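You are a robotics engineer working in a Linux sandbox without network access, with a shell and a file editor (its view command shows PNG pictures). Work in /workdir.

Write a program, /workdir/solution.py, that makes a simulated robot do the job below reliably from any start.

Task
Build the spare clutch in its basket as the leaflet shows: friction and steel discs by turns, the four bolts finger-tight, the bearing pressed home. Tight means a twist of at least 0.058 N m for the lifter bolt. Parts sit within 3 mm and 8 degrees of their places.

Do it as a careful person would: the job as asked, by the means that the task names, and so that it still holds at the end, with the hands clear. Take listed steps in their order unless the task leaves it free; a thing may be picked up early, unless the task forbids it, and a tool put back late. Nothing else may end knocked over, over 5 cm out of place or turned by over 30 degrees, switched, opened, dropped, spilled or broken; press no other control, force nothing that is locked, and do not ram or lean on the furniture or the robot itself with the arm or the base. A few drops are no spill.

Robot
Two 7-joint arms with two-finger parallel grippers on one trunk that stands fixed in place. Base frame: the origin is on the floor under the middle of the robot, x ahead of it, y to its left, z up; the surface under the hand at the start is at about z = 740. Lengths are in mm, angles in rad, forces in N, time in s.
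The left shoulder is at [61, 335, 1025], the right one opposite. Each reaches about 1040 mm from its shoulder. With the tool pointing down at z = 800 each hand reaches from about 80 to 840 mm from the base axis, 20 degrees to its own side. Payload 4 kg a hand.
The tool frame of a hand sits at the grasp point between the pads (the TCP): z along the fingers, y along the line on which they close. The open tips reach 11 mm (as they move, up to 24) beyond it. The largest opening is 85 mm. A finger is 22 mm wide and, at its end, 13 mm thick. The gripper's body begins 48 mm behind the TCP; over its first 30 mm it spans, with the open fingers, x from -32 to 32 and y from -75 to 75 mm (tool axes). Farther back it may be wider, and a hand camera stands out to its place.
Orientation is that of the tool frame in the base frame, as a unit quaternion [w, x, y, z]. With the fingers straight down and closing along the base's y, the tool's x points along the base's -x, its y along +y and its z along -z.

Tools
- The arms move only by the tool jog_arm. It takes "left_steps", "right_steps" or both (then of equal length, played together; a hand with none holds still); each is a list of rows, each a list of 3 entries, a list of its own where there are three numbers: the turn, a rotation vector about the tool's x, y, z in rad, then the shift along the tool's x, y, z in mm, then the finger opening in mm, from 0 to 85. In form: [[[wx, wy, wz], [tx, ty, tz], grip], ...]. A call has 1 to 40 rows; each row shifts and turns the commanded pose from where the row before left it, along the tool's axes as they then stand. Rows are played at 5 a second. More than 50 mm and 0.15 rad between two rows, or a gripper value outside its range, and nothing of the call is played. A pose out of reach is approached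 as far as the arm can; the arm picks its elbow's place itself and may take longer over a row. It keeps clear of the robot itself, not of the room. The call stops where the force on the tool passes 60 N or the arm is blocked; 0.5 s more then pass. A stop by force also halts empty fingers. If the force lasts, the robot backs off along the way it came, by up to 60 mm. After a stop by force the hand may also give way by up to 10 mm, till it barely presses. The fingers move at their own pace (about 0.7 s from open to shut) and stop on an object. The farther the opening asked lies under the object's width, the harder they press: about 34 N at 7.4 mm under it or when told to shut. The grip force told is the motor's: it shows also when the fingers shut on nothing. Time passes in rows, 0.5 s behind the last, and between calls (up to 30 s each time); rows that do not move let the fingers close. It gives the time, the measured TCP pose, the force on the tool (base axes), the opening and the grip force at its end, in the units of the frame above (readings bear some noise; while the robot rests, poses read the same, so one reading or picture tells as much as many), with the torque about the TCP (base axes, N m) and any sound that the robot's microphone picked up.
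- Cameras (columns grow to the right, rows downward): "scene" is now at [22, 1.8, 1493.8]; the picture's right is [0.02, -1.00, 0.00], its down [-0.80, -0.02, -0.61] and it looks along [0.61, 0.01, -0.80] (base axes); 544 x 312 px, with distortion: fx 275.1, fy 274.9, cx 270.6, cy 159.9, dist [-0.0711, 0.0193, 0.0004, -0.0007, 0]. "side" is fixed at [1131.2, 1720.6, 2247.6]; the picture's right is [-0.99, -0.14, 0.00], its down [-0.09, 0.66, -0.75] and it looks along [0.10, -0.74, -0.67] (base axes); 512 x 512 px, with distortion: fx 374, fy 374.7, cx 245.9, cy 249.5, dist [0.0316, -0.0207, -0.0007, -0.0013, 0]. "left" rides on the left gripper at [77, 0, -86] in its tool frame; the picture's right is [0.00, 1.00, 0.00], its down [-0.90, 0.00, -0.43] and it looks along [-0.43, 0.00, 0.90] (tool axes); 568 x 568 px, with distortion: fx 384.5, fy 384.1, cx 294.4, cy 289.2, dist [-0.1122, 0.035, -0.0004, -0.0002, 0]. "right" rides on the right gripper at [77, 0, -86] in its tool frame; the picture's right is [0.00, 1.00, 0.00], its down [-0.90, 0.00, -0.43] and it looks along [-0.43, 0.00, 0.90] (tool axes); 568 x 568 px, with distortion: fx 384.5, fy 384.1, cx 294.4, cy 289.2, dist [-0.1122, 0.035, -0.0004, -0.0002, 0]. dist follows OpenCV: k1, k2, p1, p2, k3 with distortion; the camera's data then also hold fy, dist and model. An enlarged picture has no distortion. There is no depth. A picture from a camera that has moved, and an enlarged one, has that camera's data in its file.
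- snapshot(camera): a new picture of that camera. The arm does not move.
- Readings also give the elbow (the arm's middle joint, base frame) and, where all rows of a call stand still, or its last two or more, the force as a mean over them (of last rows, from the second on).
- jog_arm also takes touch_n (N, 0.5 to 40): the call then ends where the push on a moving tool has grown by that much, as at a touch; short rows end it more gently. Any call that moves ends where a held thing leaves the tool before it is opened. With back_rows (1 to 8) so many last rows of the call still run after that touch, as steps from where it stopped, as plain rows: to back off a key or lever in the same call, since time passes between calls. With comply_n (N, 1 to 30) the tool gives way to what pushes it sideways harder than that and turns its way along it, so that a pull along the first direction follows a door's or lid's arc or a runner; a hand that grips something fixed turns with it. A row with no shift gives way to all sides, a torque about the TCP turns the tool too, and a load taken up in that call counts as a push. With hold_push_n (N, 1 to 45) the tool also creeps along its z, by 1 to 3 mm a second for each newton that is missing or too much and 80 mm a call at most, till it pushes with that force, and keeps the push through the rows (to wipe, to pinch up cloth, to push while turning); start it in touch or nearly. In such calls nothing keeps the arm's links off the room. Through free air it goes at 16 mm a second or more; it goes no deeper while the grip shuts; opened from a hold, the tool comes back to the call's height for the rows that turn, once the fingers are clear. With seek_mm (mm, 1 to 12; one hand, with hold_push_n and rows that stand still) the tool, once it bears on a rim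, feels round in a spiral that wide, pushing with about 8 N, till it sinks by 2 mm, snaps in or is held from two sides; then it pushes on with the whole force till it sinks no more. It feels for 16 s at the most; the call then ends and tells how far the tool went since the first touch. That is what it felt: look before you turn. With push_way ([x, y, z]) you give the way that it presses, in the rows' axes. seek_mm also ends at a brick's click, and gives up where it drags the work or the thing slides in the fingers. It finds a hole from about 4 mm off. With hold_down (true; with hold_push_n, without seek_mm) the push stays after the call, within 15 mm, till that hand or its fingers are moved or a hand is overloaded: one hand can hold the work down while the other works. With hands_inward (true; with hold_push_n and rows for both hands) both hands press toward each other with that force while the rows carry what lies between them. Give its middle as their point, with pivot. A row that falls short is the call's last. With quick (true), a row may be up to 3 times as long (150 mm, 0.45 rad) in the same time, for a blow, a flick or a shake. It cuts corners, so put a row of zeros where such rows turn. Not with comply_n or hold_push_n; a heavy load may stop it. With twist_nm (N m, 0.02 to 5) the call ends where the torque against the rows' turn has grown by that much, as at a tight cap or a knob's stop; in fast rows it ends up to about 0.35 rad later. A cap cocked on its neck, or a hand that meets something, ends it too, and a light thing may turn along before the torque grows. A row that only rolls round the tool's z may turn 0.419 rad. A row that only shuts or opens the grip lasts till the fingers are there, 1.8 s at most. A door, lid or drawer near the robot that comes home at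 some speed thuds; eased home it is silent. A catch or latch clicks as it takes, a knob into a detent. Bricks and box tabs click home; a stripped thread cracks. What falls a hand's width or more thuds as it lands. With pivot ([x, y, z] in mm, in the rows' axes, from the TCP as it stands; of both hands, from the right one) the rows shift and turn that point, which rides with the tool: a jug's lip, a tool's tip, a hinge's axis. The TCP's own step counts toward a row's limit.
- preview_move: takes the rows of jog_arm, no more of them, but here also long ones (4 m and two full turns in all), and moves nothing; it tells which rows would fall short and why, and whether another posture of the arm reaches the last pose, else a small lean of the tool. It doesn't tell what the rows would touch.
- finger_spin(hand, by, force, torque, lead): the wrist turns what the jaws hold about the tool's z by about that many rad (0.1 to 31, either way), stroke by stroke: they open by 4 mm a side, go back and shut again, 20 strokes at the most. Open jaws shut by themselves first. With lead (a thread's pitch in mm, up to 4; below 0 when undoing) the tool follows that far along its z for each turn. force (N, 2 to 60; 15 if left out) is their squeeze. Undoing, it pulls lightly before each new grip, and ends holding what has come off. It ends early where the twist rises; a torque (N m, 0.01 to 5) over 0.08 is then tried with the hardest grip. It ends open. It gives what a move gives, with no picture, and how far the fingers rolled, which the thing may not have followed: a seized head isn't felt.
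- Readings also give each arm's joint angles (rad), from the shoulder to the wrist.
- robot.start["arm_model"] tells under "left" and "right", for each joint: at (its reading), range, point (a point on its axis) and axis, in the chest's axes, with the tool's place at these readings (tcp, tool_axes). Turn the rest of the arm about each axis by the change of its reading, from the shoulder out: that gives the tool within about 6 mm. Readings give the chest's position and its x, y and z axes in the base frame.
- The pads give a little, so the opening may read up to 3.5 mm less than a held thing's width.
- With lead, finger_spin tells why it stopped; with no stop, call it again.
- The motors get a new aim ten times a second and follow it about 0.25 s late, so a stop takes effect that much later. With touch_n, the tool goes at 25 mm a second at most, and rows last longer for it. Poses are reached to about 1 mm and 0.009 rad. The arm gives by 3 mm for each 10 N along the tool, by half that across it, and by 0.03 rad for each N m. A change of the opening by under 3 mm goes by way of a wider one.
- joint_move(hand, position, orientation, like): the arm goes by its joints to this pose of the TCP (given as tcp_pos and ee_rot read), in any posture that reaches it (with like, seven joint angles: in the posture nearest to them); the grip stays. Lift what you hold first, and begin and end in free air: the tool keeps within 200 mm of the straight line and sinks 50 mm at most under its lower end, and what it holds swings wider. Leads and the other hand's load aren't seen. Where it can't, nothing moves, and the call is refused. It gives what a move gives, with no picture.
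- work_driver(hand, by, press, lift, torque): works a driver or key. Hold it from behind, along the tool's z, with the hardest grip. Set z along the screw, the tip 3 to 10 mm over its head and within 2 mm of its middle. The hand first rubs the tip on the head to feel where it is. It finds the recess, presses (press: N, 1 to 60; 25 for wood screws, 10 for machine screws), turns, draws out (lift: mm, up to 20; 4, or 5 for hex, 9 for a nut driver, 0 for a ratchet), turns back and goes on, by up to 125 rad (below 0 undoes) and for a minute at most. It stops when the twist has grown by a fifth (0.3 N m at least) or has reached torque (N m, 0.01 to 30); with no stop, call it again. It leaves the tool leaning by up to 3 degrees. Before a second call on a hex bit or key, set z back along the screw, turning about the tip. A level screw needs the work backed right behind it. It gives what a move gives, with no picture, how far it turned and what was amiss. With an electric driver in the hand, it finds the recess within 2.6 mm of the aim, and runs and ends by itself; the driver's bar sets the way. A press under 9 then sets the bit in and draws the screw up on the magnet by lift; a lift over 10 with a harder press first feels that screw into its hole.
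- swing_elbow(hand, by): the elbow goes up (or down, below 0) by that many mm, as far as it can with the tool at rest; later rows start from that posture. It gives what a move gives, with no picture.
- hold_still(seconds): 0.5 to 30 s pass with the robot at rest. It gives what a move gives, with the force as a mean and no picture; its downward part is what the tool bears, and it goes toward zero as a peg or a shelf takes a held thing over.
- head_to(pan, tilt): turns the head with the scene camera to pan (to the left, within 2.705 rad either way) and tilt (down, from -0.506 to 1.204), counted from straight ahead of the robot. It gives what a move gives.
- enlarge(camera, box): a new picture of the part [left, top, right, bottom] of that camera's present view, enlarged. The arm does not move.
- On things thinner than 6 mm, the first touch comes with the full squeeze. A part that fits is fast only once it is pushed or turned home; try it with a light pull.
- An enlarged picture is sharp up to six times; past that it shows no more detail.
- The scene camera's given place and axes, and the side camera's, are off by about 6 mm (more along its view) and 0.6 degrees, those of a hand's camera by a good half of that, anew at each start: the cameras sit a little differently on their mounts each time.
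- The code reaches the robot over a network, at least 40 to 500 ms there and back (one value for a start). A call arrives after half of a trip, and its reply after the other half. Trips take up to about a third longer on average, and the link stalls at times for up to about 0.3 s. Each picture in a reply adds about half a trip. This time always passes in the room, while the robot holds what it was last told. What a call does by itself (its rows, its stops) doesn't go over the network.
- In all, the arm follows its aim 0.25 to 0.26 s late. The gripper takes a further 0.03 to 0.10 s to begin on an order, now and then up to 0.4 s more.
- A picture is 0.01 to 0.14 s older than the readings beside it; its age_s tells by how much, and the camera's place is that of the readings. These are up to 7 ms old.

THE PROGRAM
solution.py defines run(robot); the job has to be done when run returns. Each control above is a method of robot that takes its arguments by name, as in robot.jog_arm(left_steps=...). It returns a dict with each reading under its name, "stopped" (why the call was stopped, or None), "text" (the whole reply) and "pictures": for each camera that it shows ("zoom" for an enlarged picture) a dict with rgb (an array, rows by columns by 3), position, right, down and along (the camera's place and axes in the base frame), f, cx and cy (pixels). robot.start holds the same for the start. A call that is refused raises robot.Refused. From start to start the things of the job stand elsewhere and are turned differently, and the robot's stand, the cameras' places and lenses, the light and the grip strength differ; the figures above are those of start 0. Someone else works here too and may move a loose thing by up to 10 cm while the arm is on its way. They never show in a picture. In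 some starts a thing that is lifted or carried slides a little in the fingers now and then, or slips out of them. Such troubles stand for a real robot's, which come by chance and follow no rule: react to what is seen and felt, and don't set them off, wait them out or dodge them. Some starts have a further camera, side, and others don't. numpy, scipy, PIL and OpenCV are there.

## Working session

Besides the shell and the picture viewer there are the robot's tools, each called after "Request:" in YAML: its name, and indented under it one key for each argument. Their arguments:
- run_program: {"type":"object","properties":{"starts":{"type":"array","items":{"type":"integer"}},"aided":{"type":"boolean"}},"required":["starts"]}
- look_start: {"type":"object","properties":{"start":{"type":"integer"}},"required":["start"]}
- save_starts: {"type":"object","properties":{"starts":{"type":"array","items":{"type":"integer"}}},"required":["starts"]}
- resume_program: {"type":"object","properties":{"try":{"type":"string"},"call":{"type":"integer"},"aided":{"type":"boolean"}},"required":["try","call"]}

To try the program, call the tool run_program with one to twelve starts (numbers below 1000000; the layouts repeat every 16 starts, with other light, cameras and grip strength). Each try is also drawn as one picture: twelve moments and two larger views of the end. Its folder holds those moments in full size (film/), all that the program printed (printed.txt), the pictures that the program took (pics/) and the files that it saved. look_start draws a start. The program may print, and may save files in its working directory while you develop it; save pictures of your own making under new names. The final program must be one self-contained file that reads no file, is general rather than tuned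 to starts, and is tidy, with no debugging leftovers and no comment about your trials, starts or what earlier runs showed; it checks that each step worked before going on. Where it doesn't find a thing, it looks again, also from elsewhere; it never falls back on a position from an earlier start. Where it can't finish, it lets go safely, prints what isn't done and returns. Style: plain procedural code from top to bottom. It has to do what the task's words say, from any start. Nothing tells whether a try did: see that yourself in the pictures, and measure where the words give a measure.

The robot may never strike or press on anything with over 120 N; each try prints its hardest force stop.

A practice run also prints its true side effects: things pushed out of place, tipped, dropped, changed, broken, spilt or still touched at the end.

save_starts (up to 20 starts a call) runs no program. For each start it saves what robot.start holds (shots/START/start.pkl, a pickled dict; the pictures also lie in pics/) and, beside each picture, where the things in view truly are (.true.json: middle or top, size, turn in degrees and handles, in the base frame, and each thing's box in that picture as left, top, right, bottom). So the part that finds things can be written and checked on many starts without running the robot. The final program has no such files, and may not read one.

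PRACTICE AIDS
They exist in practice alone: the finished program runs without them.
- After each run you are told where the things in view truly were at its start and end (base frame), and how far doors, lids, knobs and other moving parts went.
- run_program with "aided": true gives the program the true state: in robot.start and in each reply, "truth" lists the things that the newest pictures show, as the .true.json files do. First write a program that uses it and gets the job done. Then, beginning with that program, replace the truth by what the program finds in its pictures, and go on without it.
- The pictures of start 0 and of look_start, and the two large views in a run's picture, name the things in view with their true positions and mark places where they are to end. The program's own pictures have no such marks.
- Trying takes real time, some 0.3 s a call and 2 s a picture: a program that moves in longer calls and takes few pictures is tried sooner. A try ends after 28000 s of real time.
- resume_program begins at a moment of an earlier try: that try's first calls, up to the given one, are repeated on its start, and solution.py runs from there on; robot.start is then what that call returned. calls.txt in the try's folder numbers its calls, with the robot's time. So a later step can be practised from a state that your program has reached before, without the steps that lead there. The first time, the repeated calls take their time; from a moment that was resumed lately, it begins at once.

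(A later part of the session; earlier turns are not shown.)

```bash
cd /workdir; cat src/50_look* src/55_find*
```

```text
# ---------------------------------------------------------------- looking

TABLE = 740
EYE = shift(77, 0, -86) @ turn('y', -25.46) @ turn('z', 90)
ROUND_TOUR = (260, 12), (260, 35), (340, 12), (260, 35), (240, 25), (195, 25), (300, 25), (280, 35), (210, 15)


def picture_of(hand, point, radius):
    """An enlarged view of a ball from the hand's camera, with the fingers masked out."""
    tool, whole = tool_pose(hand), state['whole'][hand]
    x, y, depth = moved(inverse(tool @ EYE @ state['mount'].get(hand, np.eye(4))), point)
    squeeze = 1 + whole['dist'][0] * min((x * x + y * y) / depth ** 2, 1)
    size = np.array(whole['rgb'].shape[1::-1])
    half = np.clip(radius * whole['f'] / depth, size[0] / 12, size.min() / 2)
    middle = np.clip(np.array([x, y]) / depth * squeeze * whole['f'] + [whole['cx'], whole['cy']], half, size - half)
    reply = call('enlarge', camera=hand, box=[int(edge) for edge in (*(middle - half), *(middle + half))])
    view = view_of(reply['pictures']['zoom'], hand)
    view.update(told=shift(*state['bias'][hand]) @ view['told'], tool=tool_pose(hand), opening=opening_of(hand))
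    mask_fingers(view)
    return view


def box(pose, xs, ys, zs):
    return moved(pose, [(x, y, z) for x in xs for y in ys for z in zs])


def hide(view, corners):
    """Masks the solid with these corners out of the view."""
    corners = moved(inverse(camera_of(view)), corners)
    points = np.linspace(corners[:, None], corners[None], 12).reshape(-1, 3)
    spots = np.rint(pixels(view, points[points[:, 2] > 20])).astype(np.int32)
    if len(spots):
        cv2.fillConvexPoly(view['clear'], cv2.convexHull(spots), 0)


def mask_fingers(view):
    half, tip, grow = view['opening'] / 2, tip_reach(view['opening']), 0.8 if view['hand'] in state['mount'] else 8
    for side in (-1, 1):
        for wide, inner, outer, low, high in ((11, 0, 7.5, 0, -38), (11, 5, 13.5, -6, -38), (20, -2, 45, -38, -80)):
            hide(view, box(view['tool'], (-wide - grow, wide + grow),
                           (side * (half + inner - grow), side * (half + outer + grow)), (tip + low + grow, tip + high)))


def viewpoint(point, distance, yaw, tilt):
    """The tool pose that has the point at this distance in the part of its picture that the fingers leave free."""
    tool = turn('z', yaw) @ DOWN @ turn('y', tilt)
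    return placed(tool, point - moved(tool @ EYE @ turn('x', 13), [0, 0, distance]))


def look(hand, point, radius, distance, unlike=(), slant=12):
    """Takes the hand's camera to where it sees the point at about this slant, and not as the views in unlike do."""
    poses = [viewpoint(point, distance, yaw, tilt) for yaw in range(0, 360, 15) for tilt in range(-40, 51, 10)]
    sights = np.array([(pose @ EYE)[:3, 3] - point for pose in poses]) / distance
    cost = efforts(hand, poses, hand_balls(opening_of(hand)) + [0, 0, 0, 12], airspace(hand))
    cost += 0.4 * np.abs(np.degrees(np.arccos(sights[:, 2])) - slant) + [0.1 * (180 - lean(pose)) for pose in poses]
    for view in unlike:
        sight = camera_of(view)[:3, 3] - point
        cost += 30 * np.exp(-((sights - sight / np.linalg.norm(sight)) ** 2).sum(1) / 0.3 ** 2)
        cost += [6 * pose[:3, 0] @ view['tool'][:3, 0] for pose in poses]
    travel_to_best(hand, poses, cost)
    return picture_of(hand, point, radius)


def locate_basket():
    """Finds the basket roughly in the first pictures or, failing that, in more from the head."""
    pictures, matches = state['whole'], []
    for pan, tilt in ((0, 0.75), (0.4, 0.95), (-0.4, 0.95), (0, 1.15), (0, 0.92)):
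        for view in map(view_of, pictures.values()):
            matches += [best_matches(BASKET, [view], [shift(x, y, TABLE) @ turn('z', yaw) for yaw in (-12, 0, 12)], 75, 3)[0]
                        for x in range(300, 800, 140) for y in range(-280, 281, 140)]
        score, pose = max(matches, key=lambda match: match[0])
        if score > 1:
            break
        call('head_to', pan=pan, tilt=tilt)
        pictures = call('snapshot', camera='scene')['pictures']
    if score < 0.75:
        raise Trouble('the basket is not to be seen')
    state.update(bench=pose, built=[dict(part=BASKET, pose=pose)], last=pose[:3, 3])
    return state['built'][0]


def solve_mount(hand, views):
    """Finds how the hand's camera sits on its mount, and where the basket is, from views of it from all sides."""
    guess, spread = state['bench'], np.array([5, 5, 7, 0.01, 0.01, 0.01, 20, 20, 10, 0.1])
    starts = [guess @ shift(z=z) @ turn('z', yaw) for z in (-12, -6, 0, 6, 12) for yaw in range(-8, 9, 4)]
    seen = [inverse(view['told']) @ best_matches(BASKET, [view], starts, 35, 1.5)[0][1] for view in views]
    marks = ring([90], [6], 4)

    def bench_at(unknowns):
        return guess @ screw([*unknowns[6:9], 0, 0, unknowns[9]])

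    def in_camera(unknowns, view):
        return inverse(view['told'] @ screw(unknowns)) @ bench_at(unknowns)

    def misses(unknowns):
        return np.r_[unknowns, np.ravel([pixels(view, moved(in_camera(unknowns * spread, view), marks))
                                         - pixels(view, moved(pose, marks)) for view, pose in zip(views, seen)]) / 4]

    rough = spread * least_squares(misses, np.zeros(10), loss='soft_l1').x
    unknowns, support = fit_edges(BASKET['shape'], views, in_camera, spread, (4, 4, 3, 2, 1.5, 1, 0.7, 0.5, 0.5), rough)
    return screw(unknowns), bench_at(unknowns), np.sort(support)[1]


def calibrate(hand):
    """Looks at the basket from several sides to learn how the hand's camera sits.

    The first hand to do so fixes the bench frame; the other one's readings are brought into line with it.
    """
    views = []
    for distance, slant in ROUND_TOUR:
        views.append(look(hand, moved(state['bench'], [0, 0, 15]), 115, distance, views, slant))
        if len(views) >= 6:
            mount, bench, support = solve_mount(hand, views[-6:])
            if support > 0.42:
                break
    else:
        raise Trouble(f'the {hand} camera does not make out the basket')
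    if state['mount']:
        state['bias'][hand] = state['bench'][:3, 3] - bench[:3, 3]
        state['aim'][hand] = shift(*state['bias'][hand]) @ state['aim'][hand]
        bench = state['bench'] @ turn('z', heading(inverse(state['bench']) @ bench) / 2)
    state['bench'] = state['built'][0]['pose'] = bench
    state['mount'][hand] = mount


# ---------------------------------------------------------------- finding parts

FREE = 5, 5, 4, 0.12, 0.12, 0.2
UPRIGHT = 5, 5, 0.5, 0.003, 0.003, 0.2
REGIONS = {'left': ((-125, 245), (-40, 470)), 'right': ((-125, 400), (-560, -40))}


def middle_of(part, pose):
    return moved(pose, [0, 0, part['shape']['height'] / 2])


def refine(part, pose, views, spread, first=2.5):
    """The pose adjusted, within about this spread, to the edges in the views, and how well they bear it out.

    The last view decides where the part is: one taken from another posture of the arm may be a little off.
    """
    pivot, order = shift(z=part['shape']['height'] / 2), [id(view) for view in views]

    def adjusted(move):
        return about(pose @ pivot, move[:6]) @ inverse(pivot)

    def in_camera(move, view):
        return shift(*move[6 + 2 * order.index(id(view)):][:2]) @ inverse(camera_of(view)) @ adjusted(move)

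    spread = np.r_[spread, [0.4] * (2 * len(views) - 2)]
    move, support = fit_edges(part['shape'], views, in_camera, spread, np.geomspace(first, 0.35, 7))
    return adjusted(move), support.min()


def likeness(part, pose, view):
    """How much of the part's tint shows where it should."""
    if part['tint'] is None:
        return 1.0
    middle, margin = middle_of(part, pose), int(part['shape']['radius']) + 35
    plan = plan_of(view, middle - [margin, margin, 0], 2 * margin + 1, 1, part['tint'])
    spots = on_level(camera_of(view)[:3, 3], moved(pose, part['paint']), middle)
    return sample(plan, spots[None] + margin)[..., 2].mean()


def shows(part, pose, views):
    """Whether the colour there speaks for the part; a grey one has to cover the friction disc under it.

    Glare can wash a colour out, so one view that has it is enough.
    """
    if part is STEEL or part is CENTRE:
        return all(likeness(FRICTION, lifted(pose, 9 * (part is CENTRE)), view) < 0.4 for view in views)
    return part is BOLT or any(likeness(part, pose, view) > 0.3 for view in views)


def best_turn(part, pose, views, spread, count=5):
    """The best fit from this pose and from some turns of it about the part's axis."""
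    count = count if part['period'] > 15 else 1
    turns = [turn('z', wrapped(k * part['period'] / count, part['period'])) for k in range(count)]
    return best_of(refine(part, pose @ yaw, views, spread) for yaw in turns)


def best_of(fits):
    return max(fits, key=lambda fit: fit[1], default=(None, 0))


def closer(part, views, poses, reach, tries, flat=UPRIGHT):
    """The part's pose, from one of these within reach, and how well the views bear it out.

    Of each way to lie, so many matches are tried; flat is the spread for those that do not lean.
    """
    def fitted(pose, count=1):
        pose, support = best_turn(part, pose, views, flat if lean(pose) < 1 else FREE, count)
        return pose, support - 0.05 * (lean(pose) > 1)

    pitch, ways = np.clip(part['shape']['radius'] / 30, 0.6, 1.5), {}
    for _, pose in best_matches(part, views, poses, reach, pitch, 0.2 if part is BOLT else 1):
        ways.setdefault((round(lean(pose)), round(pose[2, 3]) * (lean(pose) < 1)), []).append(pose)
    best = best_of(fitted(pose) for (slope, _), poses in ways.items() for pose in poses[:tries if slope else 1])
    return fitted(best[0], 5) if tries > 1 else best


def lies_at(part, point):
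    """The poses in which the part may lie at this point of the table; a bolt in its block stands 6 mm higher."""
    x, y, _ = moved(inverse(state['bench']), point)
    level = state['bench'][2, 3] + 6 * (part is BOLT and abs(x) < 77 and abs(y + 385) < 13)
    return [shift(*point[:2], level) @ lie for lie in part['lies']]


def glimpses(part, views, poses, reach):
    """Scores and points at which the views show something like the part in one of the poses, the likeliest first."""
    pitch = np.clip(part['shape']['radius'] / 12, 1.5, 2.5)
    scores, offsets = sweep(part, views, poses, reach, pitch)
    scores, across = scores.max(0), 2 * int(part['shape']['radius'] / pitch) + 1
    peaks = scores == cv2.dilate(scores, np.ones((across, across)))
    best, middle = np.argwhere(peaks)[np.argsort(-scores[peaks])][:8], middle_of(part, poses[0])
    return [(scores[row, column], middle + [offsets[column], offsets[row], 0]) for row, column in best]


def hunt(part, views, point, reach, top):
    """The part's pose within reach of the point, however it has landed and with its middle up to top over the bench."""
    def tumbles_at(spot, heights):
        poses = [shift(*spot + [0, 0, height]) @ tumble for height in heights for tumble in part['tumbles']]
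        return [pose for pose in poses if moved(pose, core)[:, 2].min() > state['bench'][2, 3] - 3]

    core, radius, found, spots = hull_of(part, -4), part['shape']['radius'], [], []
    for height in np.arange(part['shape']['height'] / 2 - 6 * (radius < 10), top, 6):
        poses = tumbles_at(np.r_[point[:2], state['bench'][2, 3]], [height])
        found += glimpses(part, views, poses, reach)[:3] if poses else []
    for _, spot in sorted(found, key=lambda glimpse: -glimpse[0]):
        if len(spots) < 4 and all(np.linalg.norm(spot - other) > max(10, 0.4 * radius) for other in spots):
            spots.append(spot)
    fits = [closer(part, views, tumbles_at(spot, (-2, 2)), 8, 2, FREE) for spot in spots]
    return best_of(fit for fit in fits if shows(part, fit[0], views))


def crowded(part, middle, others):
    """Whether a part there would be off the table, or where the basket or one of the others is."""
    x, y, _ = moved(inverse(state['bench']), middle)
    if not (-130 < x < 445 and -565 < y < 480) or np.hypot(x, y) < 66 or np.hypot(abs(x) - 59, abs(y) - 64) < 9:
        return True
    for other in others:
        away, (inner, outer) = np.hypot(*(middle - middle_of(other['part'], other['pose']))[:2]), span(other['part'])
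        if inner - part['shape']['radius'] < away < outer + 4:
            return True
    return False


def span(part):
    """The inner and outer radius of the part's body."""
    return part['tubes'][0][2:4]


def notice(view, point, reach):
    """Brings the lists of loose things and of doubtful ones up to date with what the view shows round the point."""
    def free(thing):
        return not crowded(thing['part'], middle_of(thing['part'], thing['pose']), things)

    hide(view, box(state['bench'] @ LEAFLET, (0, 5), (-215, 215), (0, 305)))
    table, rest = shift(*point[:2], state['bench'][2, 3]), dict(view, clear=view['clear'].copy())
    things, hints = [], [hint for hint in state['hints'] if not in_sight(hint, view, point, reach)]
    for part in PARTS:
        few = [table @ lie for lie in part['lies'][::len(part['lies']) // 8 + 1]]
        for score, spot in glimpses(part, [rest], few, reach):
            if score > part['glimpse'] and not crowded(part, spot, things):
                pose, support = closer(part, [rest], lies_at(part, spot), 14, 1)
                thing = dict(part=part, pose=pose, views=[view], merit=support + 0.3 * likeness(part, pose, rest))
                if support > 0.5 and thing['merit'] > (0.72 if part['tint'] else 0.85) and free(thing):
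                    things.append(thing)
                elif thing['merit'] > (0.5 if part['tint'] else 0.62):
                    hints.append(thing)
        for thing in state['things']:
            if thing['part'] is part and free(thing) and not in_sight(thing, view, point, reach):
                things.append(thing)
        for thing in things:
            if thing['part'] is part and not span(part)[0]:
                hide(rest, moved(thing['pose'], ring([span(part)[1] + 1], [0, part['tubes'][0][5]], 12)))
    state.update(things=things, hints=list(filter(free, hints)))


def in_sight(thing, view, point, reach):
    rim = moved(inverse(camera_of(view)) @ thing['pose'], hull_of(thing['part'], 4))
    clear = sample(view['clear'], pixels(view, rim)[None])
    return clear.min() > 0.99 and np.abs(thing['pose'][:2, 3] - point[:2]).max() < reach - 15


def hand_for(point):
    """The hand on the point's side of the basket; near the middle, the one that is at work."""
    side = moved(inverse(state['bench']), point)[1]
    return state['active'] if abs(side) < 100 else HANDS[int(side < 0)]


def survey(point, distance, slant=12):
    """Looks at the table round the point and notes what lies there.  Returns the view, if one could be had."""
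    try:
        view = look(hand_for(point), point, 0.41 * distance, distance, slant=slant)
    except Trouble as trouble:
        print(f'A place was not seen: {trouble}.')
        return None
    notice(view, point, distance / 2)
    return view


def tiles(hand, pitch):
    """Points about this far apart all over the hand's side of the table, but for what is behind the leaflet."""
    xs, ys = (np.linspace(low, high, 2 * round((high - low) / pitch) + 1)[1::2] for low, high in REGIONS[hand])
    return [moved(state['bench'], [x, y, 10]) for y in ys for x in xs if x < 245 or y < -150]


def examine(part, spot):
    """The part that lies at about this spot on the table, by two close views; None if they do not show it."""
    radius = part['shape']['radius']
    view = survey(spot, 215 + 3 * radius)
    seen = [(np.hypot(*(middle_of(part, thing['pose']) - spot)[:2]), thing) for thing in state['things'] + state['hints']
            if thing['part'] is part and thing['views'][0] is view]
    if not seen or min(away for away, _ in seen) > radius + 20:
        return None
    thing = min(seen, key=lambda pair: pair[0])[1]
    spot = middle_of(part, thing['pose'])
    forget(thing)
    try:
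        views = [view, look(view['hand'], spot, radius + 40, 190 + 2 * radius, [view], 22)]
    except Trouble as trouble:
        print(f'A second view was not to be had: {trouble}.')
        views = [view]
    pose, support = closer(part, views, lies_at(part, spot), 14, 3)
    if support < 0.5 and len(views) > 1:
        pose, support = best_of([(pose, support), hunt(part, views, spot, 12 + radius / 2, 20 + radius / 2)])
    if support < 0.42 or not shows(part, pose, views):
        return None
    state['things'].append(dict(part=part, pose=pose, views=views, merit=support + 0.3))
    return state['things'][-1]


def astray_on_clutch(part):
    """The part as it lies on the clutch or close beside it, by two views; None if they do not show it."""
    point, radius, views = moved(state['bench'], [0, 0, 50]), part['shape']['radius'], []
    for _ in range(2):
        views.append(look(state['active'], point, 85 + 1.1 * radius, 215 + 2 * radius, views, 17))
        for thing in state['built']:
            if thing['part'] is part and not span(part)[0]:
                hide(views[-1], moved(thing['pose'], hull_of(part)))
    pose, support = hunt(part, views, point, 75 + 0.7 * radius, clutch_top() + 15 + part['shape']['height'] / 2)
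    return dict(part=part, pose=pose, views=views) if support > 0.4 else None


def bolt_against(thing):
    """The bolt, if any, that stands so close to the thing that it could be pinched or lifted with it."""
    middle, radius = middle_of(thing['part'], thing['pose']), thing['part']['shape']['radius']
    pose, support = hunt(BOLT, thing['views'], middle, radius + 4, 16)
    if support < 0.45 or np.hypot(*(middle_of(BOLT, pose) - middle)[:2]) > radius + 4:
        return None
    state['things'] = [other for other in state['things'] if other['part'] is not BOLT or apart(other['pose'], pose) > 15]
    state['things'].append(dict(part=BOLT, pose=pose, views=thing['views'], merit=support + 0.3))
    return state['things'][-1]


def search(part, tried, distance, slant, pitch):
    """Looks where such a part was seen last, then round that place, then all over the table from this distance."""
    def likeliest(things, patience):
        ranked = [(sum(apart(thing['pose'], pose) < 10 for pose in tried),
                   apart(thing['pose'], state['bench']) - 500 * thing['merit'], number)
                  for number, thing in enumerate(things) if thing['part'] is part]
        return things[min(ranked)[2]] if ranked and min(ranked)[0] < patience else None

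    points = [point for hand in HANDS for point in tiles(hand, pitch)]
    while True:
        known = likeliest(state['things'], 5)
        lead = known or likeliest(state['hints'], 2)
        if lead:
            forget(lead)
            tried.append(lead['pose'])
            state['last'] = middle_of(part, lead['pose'])
            thing = examine(part, state['last'])
            if thing:
                return thing
            if known:
                survey(state['last'], 380, 20)
        elif points:
            points.sort(key=lambda point: (hand_for(point) != state['active'], np.linalg.norm(point - state['last'])))
            survey(points.pop(0), distance, slant)
        else:
            return None


def find(part, tried):
    """A loose part of this kind, seen just now.  The places that are looked into go on the list of those tried."""
    for distance, slant, pitch in (380, 12, 230), (290, 28, 170), (230, 20, 130):
        thing = search(part, tried, distance, slant, pitch) or astray_on_clutch(part)
        if thing:
            return thing
    raise Trouble(f'no {part["name"]} is to be seen')


def forget(thing):
    for kind in ('things', 'hints'):
        state[kind] = [other for other in state[kind] if other is not thing]
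```

```bash
cd /workdir; cat src/60_grasp* src/70_job*
```

```text
# ---------------------------------------------------------------- taking and setting

ASIDES = np.vstack([[0, 0], [0, 0], circle(0.9, corners=4), circle(1.7, corners=4, first=45)])


def turns_of(part):
    """The turns about its axis with which the part fits its seat."""
    return np.array([turn('z', yaw) for yaw in range(0, 360, 15 if part is BOLT else part['period'])])


def alike_poses(part, pose):
    """All the poses in which the part would look as it does in this one.

    A round part that leans, and a bolt, which rolls as it is squeezed, count as turned so that their y is level.
    """
    if part['period'] in (15, 60) and 15 < lean(pose) < 165:
        pose = pose @ turn('z', np.degrees(np.arctan2(pose[2, 1], pose[2, 0])))
    ends = [pose, pose @ shift(z=part['shape']['height']) @ DOWN][:1 + ('two_ended' in part)]
    return np.array([end @ turn('z', yaw) for end in ends for yaw in range(0, 360, part['period'])])


def seating_efforts(hand, part, grip, tools, around):
    """What the tool poses that seat the part cost, where letting go from lower down is worth more."""
    tools = np.vstack([lifted(tools, part['drop']), lifted(tools, max(part['drop'] - 14, 0))])
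    high, low = efforts(hand, tools, hand_balls(grip['release']), around, 55).reshape(2, -1)
    return np.minimum(high + 10, low) + 100 * barred(hand, tools[:len(low)])


def choose_grip(thing, grips, seat=None):
    """The hand, the one of the grips and the tool's pose on the part that suit the thing as it lies, and its seat."""
    part, least, choice = thing['part'], np.inf, None
    first, poses = hand_for(thing['pose'][:3, 3]), alike_poses(part, thing['pose'])
    for hand in sorted(HANDS, key=lambda hand: hand != first):
        around = obstacles(hand, but=thing)
        for grip in sorted(grips, key=lambda grip: grip['cost']):
            cost = grip['cost'] + 30 * (hand != first)
            if cost > least:
                break
            tools = poses @ grip['tool']
            tools = tools[np.abs(tools[:, 2, 1]) < 0.6]
            if not len(tools) or lean(thing['pose']) > grip['steepest']:
                continue
            taking = efforts(hand, tools, np.vstack([hand_balls(grip['opening']), hand_balls(grip['width'])]), around, 55)
            taking += np.minimum(0.3 * np.hypot(*(tools - tool_pose(hand))[:, :2, 3].T), 5)
            taking += 80 * np.maximum(np.abs(tools[:, 2, 1]) - 0.2, 0) + 100 * barred(hand, tools)
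            if seat is not None and cost + taking.min() < least:
                cost += seating_efforts(hand, part, grip, seat @ turns_of(part) @ grip['tool'], around).min()
            if cost + taking.min() < least:
                least, choice = cost + taking.min(), (hand, grip, inverse(thing['pose']) @ tools[taking.argmin()])
    if not choice:
        raise NoGrip(f'no hand can get at the {part["name"]}')
    return choice


def open_to(hand, opening):
    if state['grip'][hand] != opening:
        jog(hand, opening=opening)


def shut_on(hand, grip):
    """Shuts the fingers by stages, so that they meet the part slowly."""
    stages = [grip['width'] + 5, grip['width'] + 1.5, grip['width'] - 2.5, 0]
    call('jog_arm', **{hand + '_steps': [[[0, 0, 0], [0, 0, 0], float(opening)] for opening in stages]})
    state['grip'][hand], state['release'] = 0, grip['opening']


def hover(hand, thing, grip, hold, frame=0):
    """Brings the open hand over the thing and takes a picture of it, at least frame in radius."""
    travel(hand, lifted(thing['pose'] @ hold, 45))
    open_to(hand, grip['opening'])
    return picture_of(hand, middle_of(thing['part'], thing['pose']), max(thing['part']['shape']['radius'] + 14, frame))


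def size_up(thing, grips, seat):
    """Hovers over the thing and measures it until the hand stands ready for the grip that suits it best."""
    part = thing['part']
    hand, grip, hold = choose_grip(thing, grips, seat)
    for _ in range(3):
        views, planned = thing['views'] + [hover(hand, thing, grip, hold)], thing['pose'] @ hold
        pose, support = best_turn(part, thing['pose'], views, UPRIGHT if lean(thing['pose']) < 1 else FREE, 3)
        if support < 0.36:
            raise Trouble(f'the {part["name"]} is not where it was')
        thing['pose'], hovering = pose, hand
        hand, grip, hold = choose_grip(thing, grips, seat)
        change = inverse(planned) @ pose @ hold
        if hand == hovering and np.linalg.norm(change[:3, 3]) < 25 and np.linalg.norm(rotation_vector(change)) < 0.7:
            open_to(hand, grip['opening'])
            return hand, grip, hold
    raise Trouble(f'the {part["name"]} looks different each time')


def close_in(hand, goal):
    """Lowers the fingers straight down to the goal, feeling their way; near the table, till they touch it."""
    settle(hand, placed(goal, np.r_[goal[:2, 3], max(state['aim'][hand][2, 3], goal[2, 3] + 15)]))
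    if jog(hand, lifted(goal, 5), pace=4.5, touch_n=6):
        raise Trouble('the fingers have met something')
    if lowest(goal, hand_balls(opening_of(hand))) < 1.6:
        jog(hand, lifted(goal, -3), pace=1, touch_n=3)
    elif jog(hand, goal, pace=1.5, touch_n=4):
        rise(hand, 0.4)
    elif apart(tool_pose(hand), goal) > 0.7:
        settle(hand, goal)


def pick(thing, grips, seat=None):
    """Takes hold of the thing by one of the grips, so that it can be set in the seat.  Returns the hand."""
    hand, grip, hold = size_up(thing, grips, seat)
    close_in(hand, thing['pose'] @ hold)
    shut_on(hand, grip)
    width = opening_of(hand)
    if width < 2 or seat is not None and abs(width - grip['width']) > 3:
        state['barred'][hand].append(tool_pose(hand))
        raise Trouble(f'the fingers hold {width:.0f} mm instead of {grip["width"]:.0f} mm')
    x, _, z = (inverse(tool_pose(hand)) @ thing['pose'] @ hold)[:3, 3]
    forget(thing)
    state['held'][hand] = {'part': thing['part'], 'grip': grip, 'in hand': shift(x, 0, z) @ inverse(grip['tool'])}
    return hand


def holding(hand):
    return hand in state['held'] and opening_of(hand) > 2


def put_aside(hand):
    """Lays the held part on a free place of the table, near the robot and as nearly upright as can be."""
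    held, around = state['held'][hand], obstacles(hand)
    part, handy = held['part'], shift(450, 120 if hand == 'left' else -200)
    room = ring(range(0, int(part['shape']['radius']) + 30, 8), [8], 16)
    spots = np.array([state['bench'] @ shift(x, y) for x in range(-70, 200, 30) for y in range(-450, 451, 30)])
    spots = spots[clearances(spots, np.c_[room, np.full(len(room), 6)], around).min(1) > 0]
    poses = [spot @ lie @ turn('z', yaw) for spot in sorted(spots, key=lambda spot: apart(spot, handy))[:20:4]
             for yaw in range(0, 360, 30) for lie in part['lies'][::2] + part.get('props', [])]
    if not poses:
        raise Trouble(f'there is no room for the {part["name"]}')
    tools = lifted(np.array(poses), 10) @ inverse(held['in hand'])
    costs = efforts(hand, tools, hand_balls(state['release']), around, 55)
    costs += [0.3 * (lean(pose) + 180 - lean(tool)) + pose[2, 3] for pose, tool in zip(poses, tools)]
    travel_to_best(hand, tools, costs)
    lay_down(hand)


def lay_down(hand):
    """Lowers the hand until it or what it holds touches something, and lets go."""
    height = state['aim'][hand][2, 3] - state['bench'][2, 3]
    jog(hand, lifted(state['aim'][hand], -height), pace=3, touch_n=4)
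    let_go(hand, state['release'])


def check_hold(hand, view):
    """Finds how the held part sits between the fingers by now."""
    held = state['held'][hand]
    part, pads = held['part'], shift(z=tip_reach(opening_of(hand)) - 3)

    def fitted(spread, start=0, doubt=0.0, spin=0):
        def in_hand(move):
            return pads @ screw(move) @ inverse(pads) @ held['in hand'] @ turn('z', spin)

        def in_camera(move, view):
            return inverse(camera_of(view)) @ view['tool'] @ in_hand(move)

        move, support = fit_edges(part['shape'], [view], in_camera, np.array(spread), np.geomspace(2.5, 0.35, 7), start)
        return in_hand(move) @ turn('z', -spin), support[0] - doubt

    fits = [fitted((0.8, 0.7, 1.5, 0.02, 0.03, 0.03), spin=spin) for spin in ((0, 20, 40) if part is BOLT else (0,))]
    if best_of(fits)[1] < 0.58:
        fits += [fitted((3, 0.7, 5, 0.07, 0.2, 0.1), np.array([x, 0, z, 0, tilt, 0]), 0.08)
                 for x in (-4, 0, 4) for z in (-3, 1, 5) for tilt in (-0.2, 0, 0.2)]
    in_hand, support = best_of(fits)
    if support < 0.33 or opening_of(hand) < held['grip']['width'] - 4:
        raise Trouble(f'the {part["name"]} has slipped')
    held['in hand'] = in_hand


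def upright(pose, level):
    return shift(*pose[:2, 3], level) @ turn('z', heading(pose))


def follow(base, view):
    """Measures again where the base lies and how it is turned; all that is on the shaft goes with it."""
    if base['part'] is not BASKET:
        pose, support = refine(base['part'], base['pose'], [view], (0.7, 0.7, 0.3, 0.002, 0.002, 0.06), 2)
        if support > 0.3:
            move_clutch(upright(pose, base['pose'][2, 3]) @ inverse(base['pose']))


def move_clutch(change):
    for thing in state['built'][1:]:
        thing['pose'] = change @ thing['pose']


def line_up(hand, base, offset):
    """Brings the held part over its seat and measures both.  Returns the tool's pose that would seat it."""
    held = state['held'][hand]
    part, radius = held['part'], held['part']['shape']['radius']
    goal = base['pose'] @ offset @ inverse(held['in hand'])
    for _ in range(3):
        travel(hand, goal)
        middle = middle_of(part, tool_pose(hand) @ held['in hand'])
        view = picture_of(hand, middle - [0, 0, 8 * (radius < 20)], max(radius + 18, 52))
        check_hold(hand, view)
        if radius < 40:
            hide(view, moved(view['tool'] @ held['in hand'], hull_of(part, 1)))
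            follow(base, view)
        planned, goal = goal, base['pose'] @ offset @ inverse(held['in hand'])
        if np.abs(goal - planned)[:3, 3].max() < 5 and np.linalg.norm(rotation_vector(inverse(planned) @ goal)) < 0.1:
            return goal
    raise Trouble(f'the {part["name"]} does not keep still in the fingers')


def set_down(hand, base, offset):
    """Lowers the held part into its seat, which lies at this offset from the base, and lets go of it there."""
    held, around = state['held'][hand], obstacles(hand)
    part, grip = held['part'], held['grip']
    offsets, balls = offset @ turns_of(part), hand_balls(grip['release'])
    costs = seating_efforts(hand, part, grip, base['pose'] @ offsets @ grip['tool'], around)
    offset = offsets[travel_to_best(hand, base['pose'] @ offsets @ inverse(held['in hand']), costs)]
    entry = part['entry'] - (inverse(state['bench']) @ base['pose'] @ offset)[2, 3]
    for attempt, aside in enumerate(ASIDES):
        goal = shift(*aside) @ line_up(hand, base, offset)
        heights = np.arange(0, part['drop'] + 0.1, 0.25)
        free = clearances(np.array([lifted(goal, height) for height in heights]), balls, around).min(1) > 0.7
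        early = max(heights[free.argmax()] if free.any() else part['drop'], min(entry - 6, part['drop'] - 14))
        settle(hand, lifted(goal, max(entry, early) + 5))
        touched = jog(hand, lifted(goal, early if early else -2.5), pace=1.5, touch_n=5)
        if not holding(hand):
            raise Trouble(f'the {part["name"]} has slipped')
        if touched and tool_pose(hand)[2, 3] - goal[2, 3] > part['drop'] + 2 and attempt % 2 == 0:
            bear_down(hand, 8, 3, seek_mm=3)
        proud = tool_pose(hand)[2, 3] - goal[2, 3]
        if proud < part['drop'] + 2:
            if touched and early:
                rise(hand, max(early - proud, 0.8))
            let_go(hand, grip['release'])
            return
    raise Trouble(f'the {part["name"]} does not go into its seat')


def let_go(hand, opening):
    state['held'].pop(hand, None)
    jog(hand, opening=opening)


def recover():
    """After trouble: lays down what the hand at work still holds, and leaves its fingers open."""
    hand = state['active']
    if hand in state['held']:
        call('hold_still', seconds=1)
    try:
        if holding(hand):
            put_aside(hand)
    except Trouble as trouble:
        print(f'Letting go here: {trouble}.')
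        if holding(hand):
            lay_down(hand)
    if state['grip'][hand] == 0:
        let_go(hand, state['release'])


# ---------------------------------------------------------------- the job

SEATED = 1.5, 1.5, 2, 0.04, 0.04, 0.06
DISCS = (FRICTION, 43), (STEEL, 46), (FRICTION, 47.6), (STEEL, 50.5), (FRICTION, 52)
STEPS = ('basket found', 'four-post plate set', 'discs stacked', 'clutch centre set', 'springs set',
         'lifter plate set', 'bolts set', 'bolts tight', 'bearing pressed home')


def in_seat(part, pose, seat):
    error = inverse(seat) @ pose
    turned = abs(wrapped(heading(error), part['period'])) if part['period'] in (45, 90) else 0
    return apart(pose, seat) < part['play'] and -3 < error[2, 3] < 2.5 and lean(error) < part['lean'] and turned < 5


def seated(part, base, offset):
    """The part, if one of two close views shows it in its seat."""
    views, radius = [], part['shape']['radius']
    for slant in (25, 18):
        point = middle_of(part, base['pose'] @ offset)
        views.append(look(state['active'], point, max(radius + 20, 56), 175 + radius / 2, views, slant))
        follow(base, views[-1])
        seat = base['pose'] @ offset
        pose, support = best_turn(part, seat, views[-1:], SEATED, 5 if part is BOLT else 1)
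        if support > part['sure'] and shows(part, pose, views) and in_seat(part, pose, seat):
            return dict(part=part, pose=pose, views=views[-1:])
    return None


def install(part, base, offset):
    """Fetches a part and sets it at this offset from the base, again and again until it sits there."""
    tried, thing, state['barred'] = [], None, {hand: [] for hand in HANDS}
    for attempt in range(14):
        thing, seat = thing or find(part, tried), base['pose'] @ offset
        if in_seat(part, thing['pose'], seat):
            state['built'].append(dict(part=part, pose=upright(thing['pose'], seat[2, 3])))
            return state['built'][-1]
        try:
            try:
                bolt = bolt_against(thing) if part is LIFTER and attempt < 3 else None
                if bolt:
                    put_aside(pick(bolt, BOLT['grips']))
                else:
                    set_down(pick(thing, part['grips'], seat), base, offset)
            except NoGrip:
                put_aside(pick(thing, part['makeshifts']))
        except Trouble as trouble:
            print(f'Trying again: {trouble}.')
            recover()
        state['last'], thing = np.r_[tool_pose(state['active'])[:2, 3], state['bench'][2, 3] + 10], None
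        if apart(shift(*state['last']), state['bench']) < 140:
            thing = seated(part, base, offset) or astray_on_clutch(part)
        if not thing:
            survey(state['last'], 380)
    raise Trouble(f'the {part["name"]} could not be put in')


def tighten(bolt, lifter):
    """Spins a bolt down in its hole with the fingers until the twist tells that it is tight.  Returns the turn."""
    hole = min((shift(x, y, -2.7) for x, y in POSTS), key=lambda hole: apart(bolt['pose'], lifter['pose'] @ hole))

    def measure(view, spread):
        follow(lifter, view)
        home = lifter['pose'] @ hole
        start = placed(bolt['pose'], np.r_[home[:2, 3], bolt['pose'][2, 3]])
        pose, support = best_turn(BOLT, start, [view], spread)
        proud = pose[2, 3] - home[2, 3]
        bolt['pose'] = shift(*home[:2, 3], home[2, 3] + np.clip(proud, 0, 7)) @ turn('z', heading(pose))
        return proud if support > 0.35 else np.inf

    for _ in range(4):
        try:
            hand, grip, hold = choose_grip(bolt, BOLT['grips'][:1])
            measure(hover(hand, bolt, grip, hold, 55), (1, 1, 0.5, 0.04, 0.04, 0.2))
            hand, grip, hold = choose_grip(bolt, BOLT['grips'][:1])
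            travel(hand, lifted(bolt['pose'] @ hold, 30))
            close_in(hand, bolt['pose'] @ hold)
        except Trouble as trouble:
            print(f'Trying again: {trouble}.')
            continue
        rolled, tight = 0, False
        while not tight and rolled < 45:
            reply = call('finger_spin', hand=hand, by=min(31, 46 - rolled), lead=1.0, torque=0.12)
            slipping = re.search(r'slip, at about ([0-9.]+)', reply['stopped'] or '')
            tight = float(slipping[1]) > 0.07 if slipping else 'twist' in (reply['stopped'] or '')
            rolled += max(float(reply['fingers rolled']), 3 * (not tight))
        state['aim'][hand], state['grip'][hand] = tool_pose(hand), opening_of(hand)
        bolt['pose'] = upright(bolt['pose'], max(bolt['pose'][2, 3] - rolled / 6.3, (lifter['pose'] @ hole)[2, 3]))
        open_to(hand, 20)
        rise(hand, 50)
        proud = measure(picture_of(hand, middle_of(BOLT, bolt['pose']), 55), (0.4, 0.4, 2, 0.01, 0.01, 0.2))
        if tight and proud < 1.8:
            return rolled
    raise Trouble('a bolt does not come tight')


def true_up(lifter):
    """Turns the clutch back to the leaflet's angle, if tightening has turned it on its shaft."""
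    for _ in range(3):
        if abs(wrapped(heading(inverse(state['bench']) @ lifter['pose']), 90)) < 3.5:
            return
        hand, grip, hold = choose_grip(lifter, LIFTER['grips'][:1])
        follow(lifter, hover(hand, lifter, grip, hold))
        close_in(hand, lifter['pose'] @ hold)
        shut_on(hand, grip)
        astray = wrapped(heading(inverse(state['bench']) @ lifter['pose']), 90)
        back = lifter['pose'] @ turn('z', -astray) @ inverse(lifter['pose'])
        jog(hand, back @ state['aim'][hand], twist_nm=1.0)
        move_clutch(back)
        let_go(hand, grip['release'])
        rise(hand, 50)
        follow(lifter, picture_of(hand, middle_of(LIFTER, lifter['pose']), 55))
    print('The clutch may stand a little turned on its shaft.')


def press_home(bearing, lifter):
    """Presses the bearing into the lifter plate with the shut fingertips until it sits on the pocket's floor."""
    press = grips((0, 0, 0), [shift(z=8)], (0,))[0]
    for force in (30, 38, 45):
        bearing['pose'] = lifter['pose'] @ shift(z=3)
        hand, _, hold = choose_grip(bearing, [press])
        follow(lifter, hover(hand, bearing, press, hold, 55))
        close_in(hand, lifted(bearing['pose'] @ hold, 3))
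        bear_down(hand, force, 10)
        proud = tool_pose(hand)[2, 3] - (bearing['pose'] @ hold)[2, 3]
        rise(hand, 30)
        open_to(hand, 50)
        if proud < 1.2 and seated(BEARING, lifter, shift(z=3)):
            return
    raise Trouble('the bearing does not go home')


def begin(robot):
    start = robot.start
    chest = shift(*start['chest position'])
    chest[:3, :3] = Rotation.from_matrix(np.transpose(start['chest axes'])).as_matrix()
    state.update(robot=robot, now=dict(start), model=start['arm_model'], chest=chest, whole=start['pictures'],
                 mount={}, held={}, things=[], hints=[], active='right', release=40, done=0,
                 bias={hand: np.zeros(3) for hand in HANDS}, barred={hand: [] for hand in HANDS})
    state['aim'] = {hand: tool_pose(hand) for hand in HANDS}
    state['grip'] = {hand: opening_of(hand) for hand in HANDS}


def assemble():
    basket = locate_basket()
    for hand in HANDS:
        calibrate(hand)
        for point in tiles(hand, 240):
            survey(point, 380)
    state['done'] = 1
    plate = install(PLATE, basket, shift(z=38))
    state['done'] = 2
    for disc, level in DISCS:
        install(disc, basket, shift(z=level))
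    state['done'] = 3
    follow(plate, look('right', middle_of(PLATE, plate['pose']), 60, 190))
    centre = install(CENTRE, plate, shift(z=6))
    core = dict(part=CORE, pose=centre['pose'])
    state['built'].append(core)
    state['done'] = 4
    for x, y in POSTS:
        install(SPRING, core, shift(x, y, 3.5))
    state['done'] = 5
    lifter = install(LIFTER, core, shift(z=30.7))
    state['done'] = 6
    bolts = [install(BOLT, lifter, shift(x, y, 1.7)) for x, y in POSTS]
    state['done'] = 7
    for _ in range(4):
        if max(tighten(bolts[number], lifter) for number in (0, 2, 1, 3)) < 0.6:
            break
    true_up(lifter)
    state['done'] = 8
    press_home(install(BEARING, lifter, shift(z=5)), lifter)
    state['done'] = 9


def run(robot):
    begin(robot)
    try:
        assemble()
        print('The clutch is built.')
    except (Trouble, robot.Refused) as trouble:
        print(f'Stopped: {trouble}. Not done: {", ".join(STEPS[state["done"]:])}.')
    try:
        if 'bench' in state:
            recover()
            park(state['active'])
    except (Trouble, robot.Refused) as trouble:
        print(f'The hand is not back at rest: {trouble}.')
```

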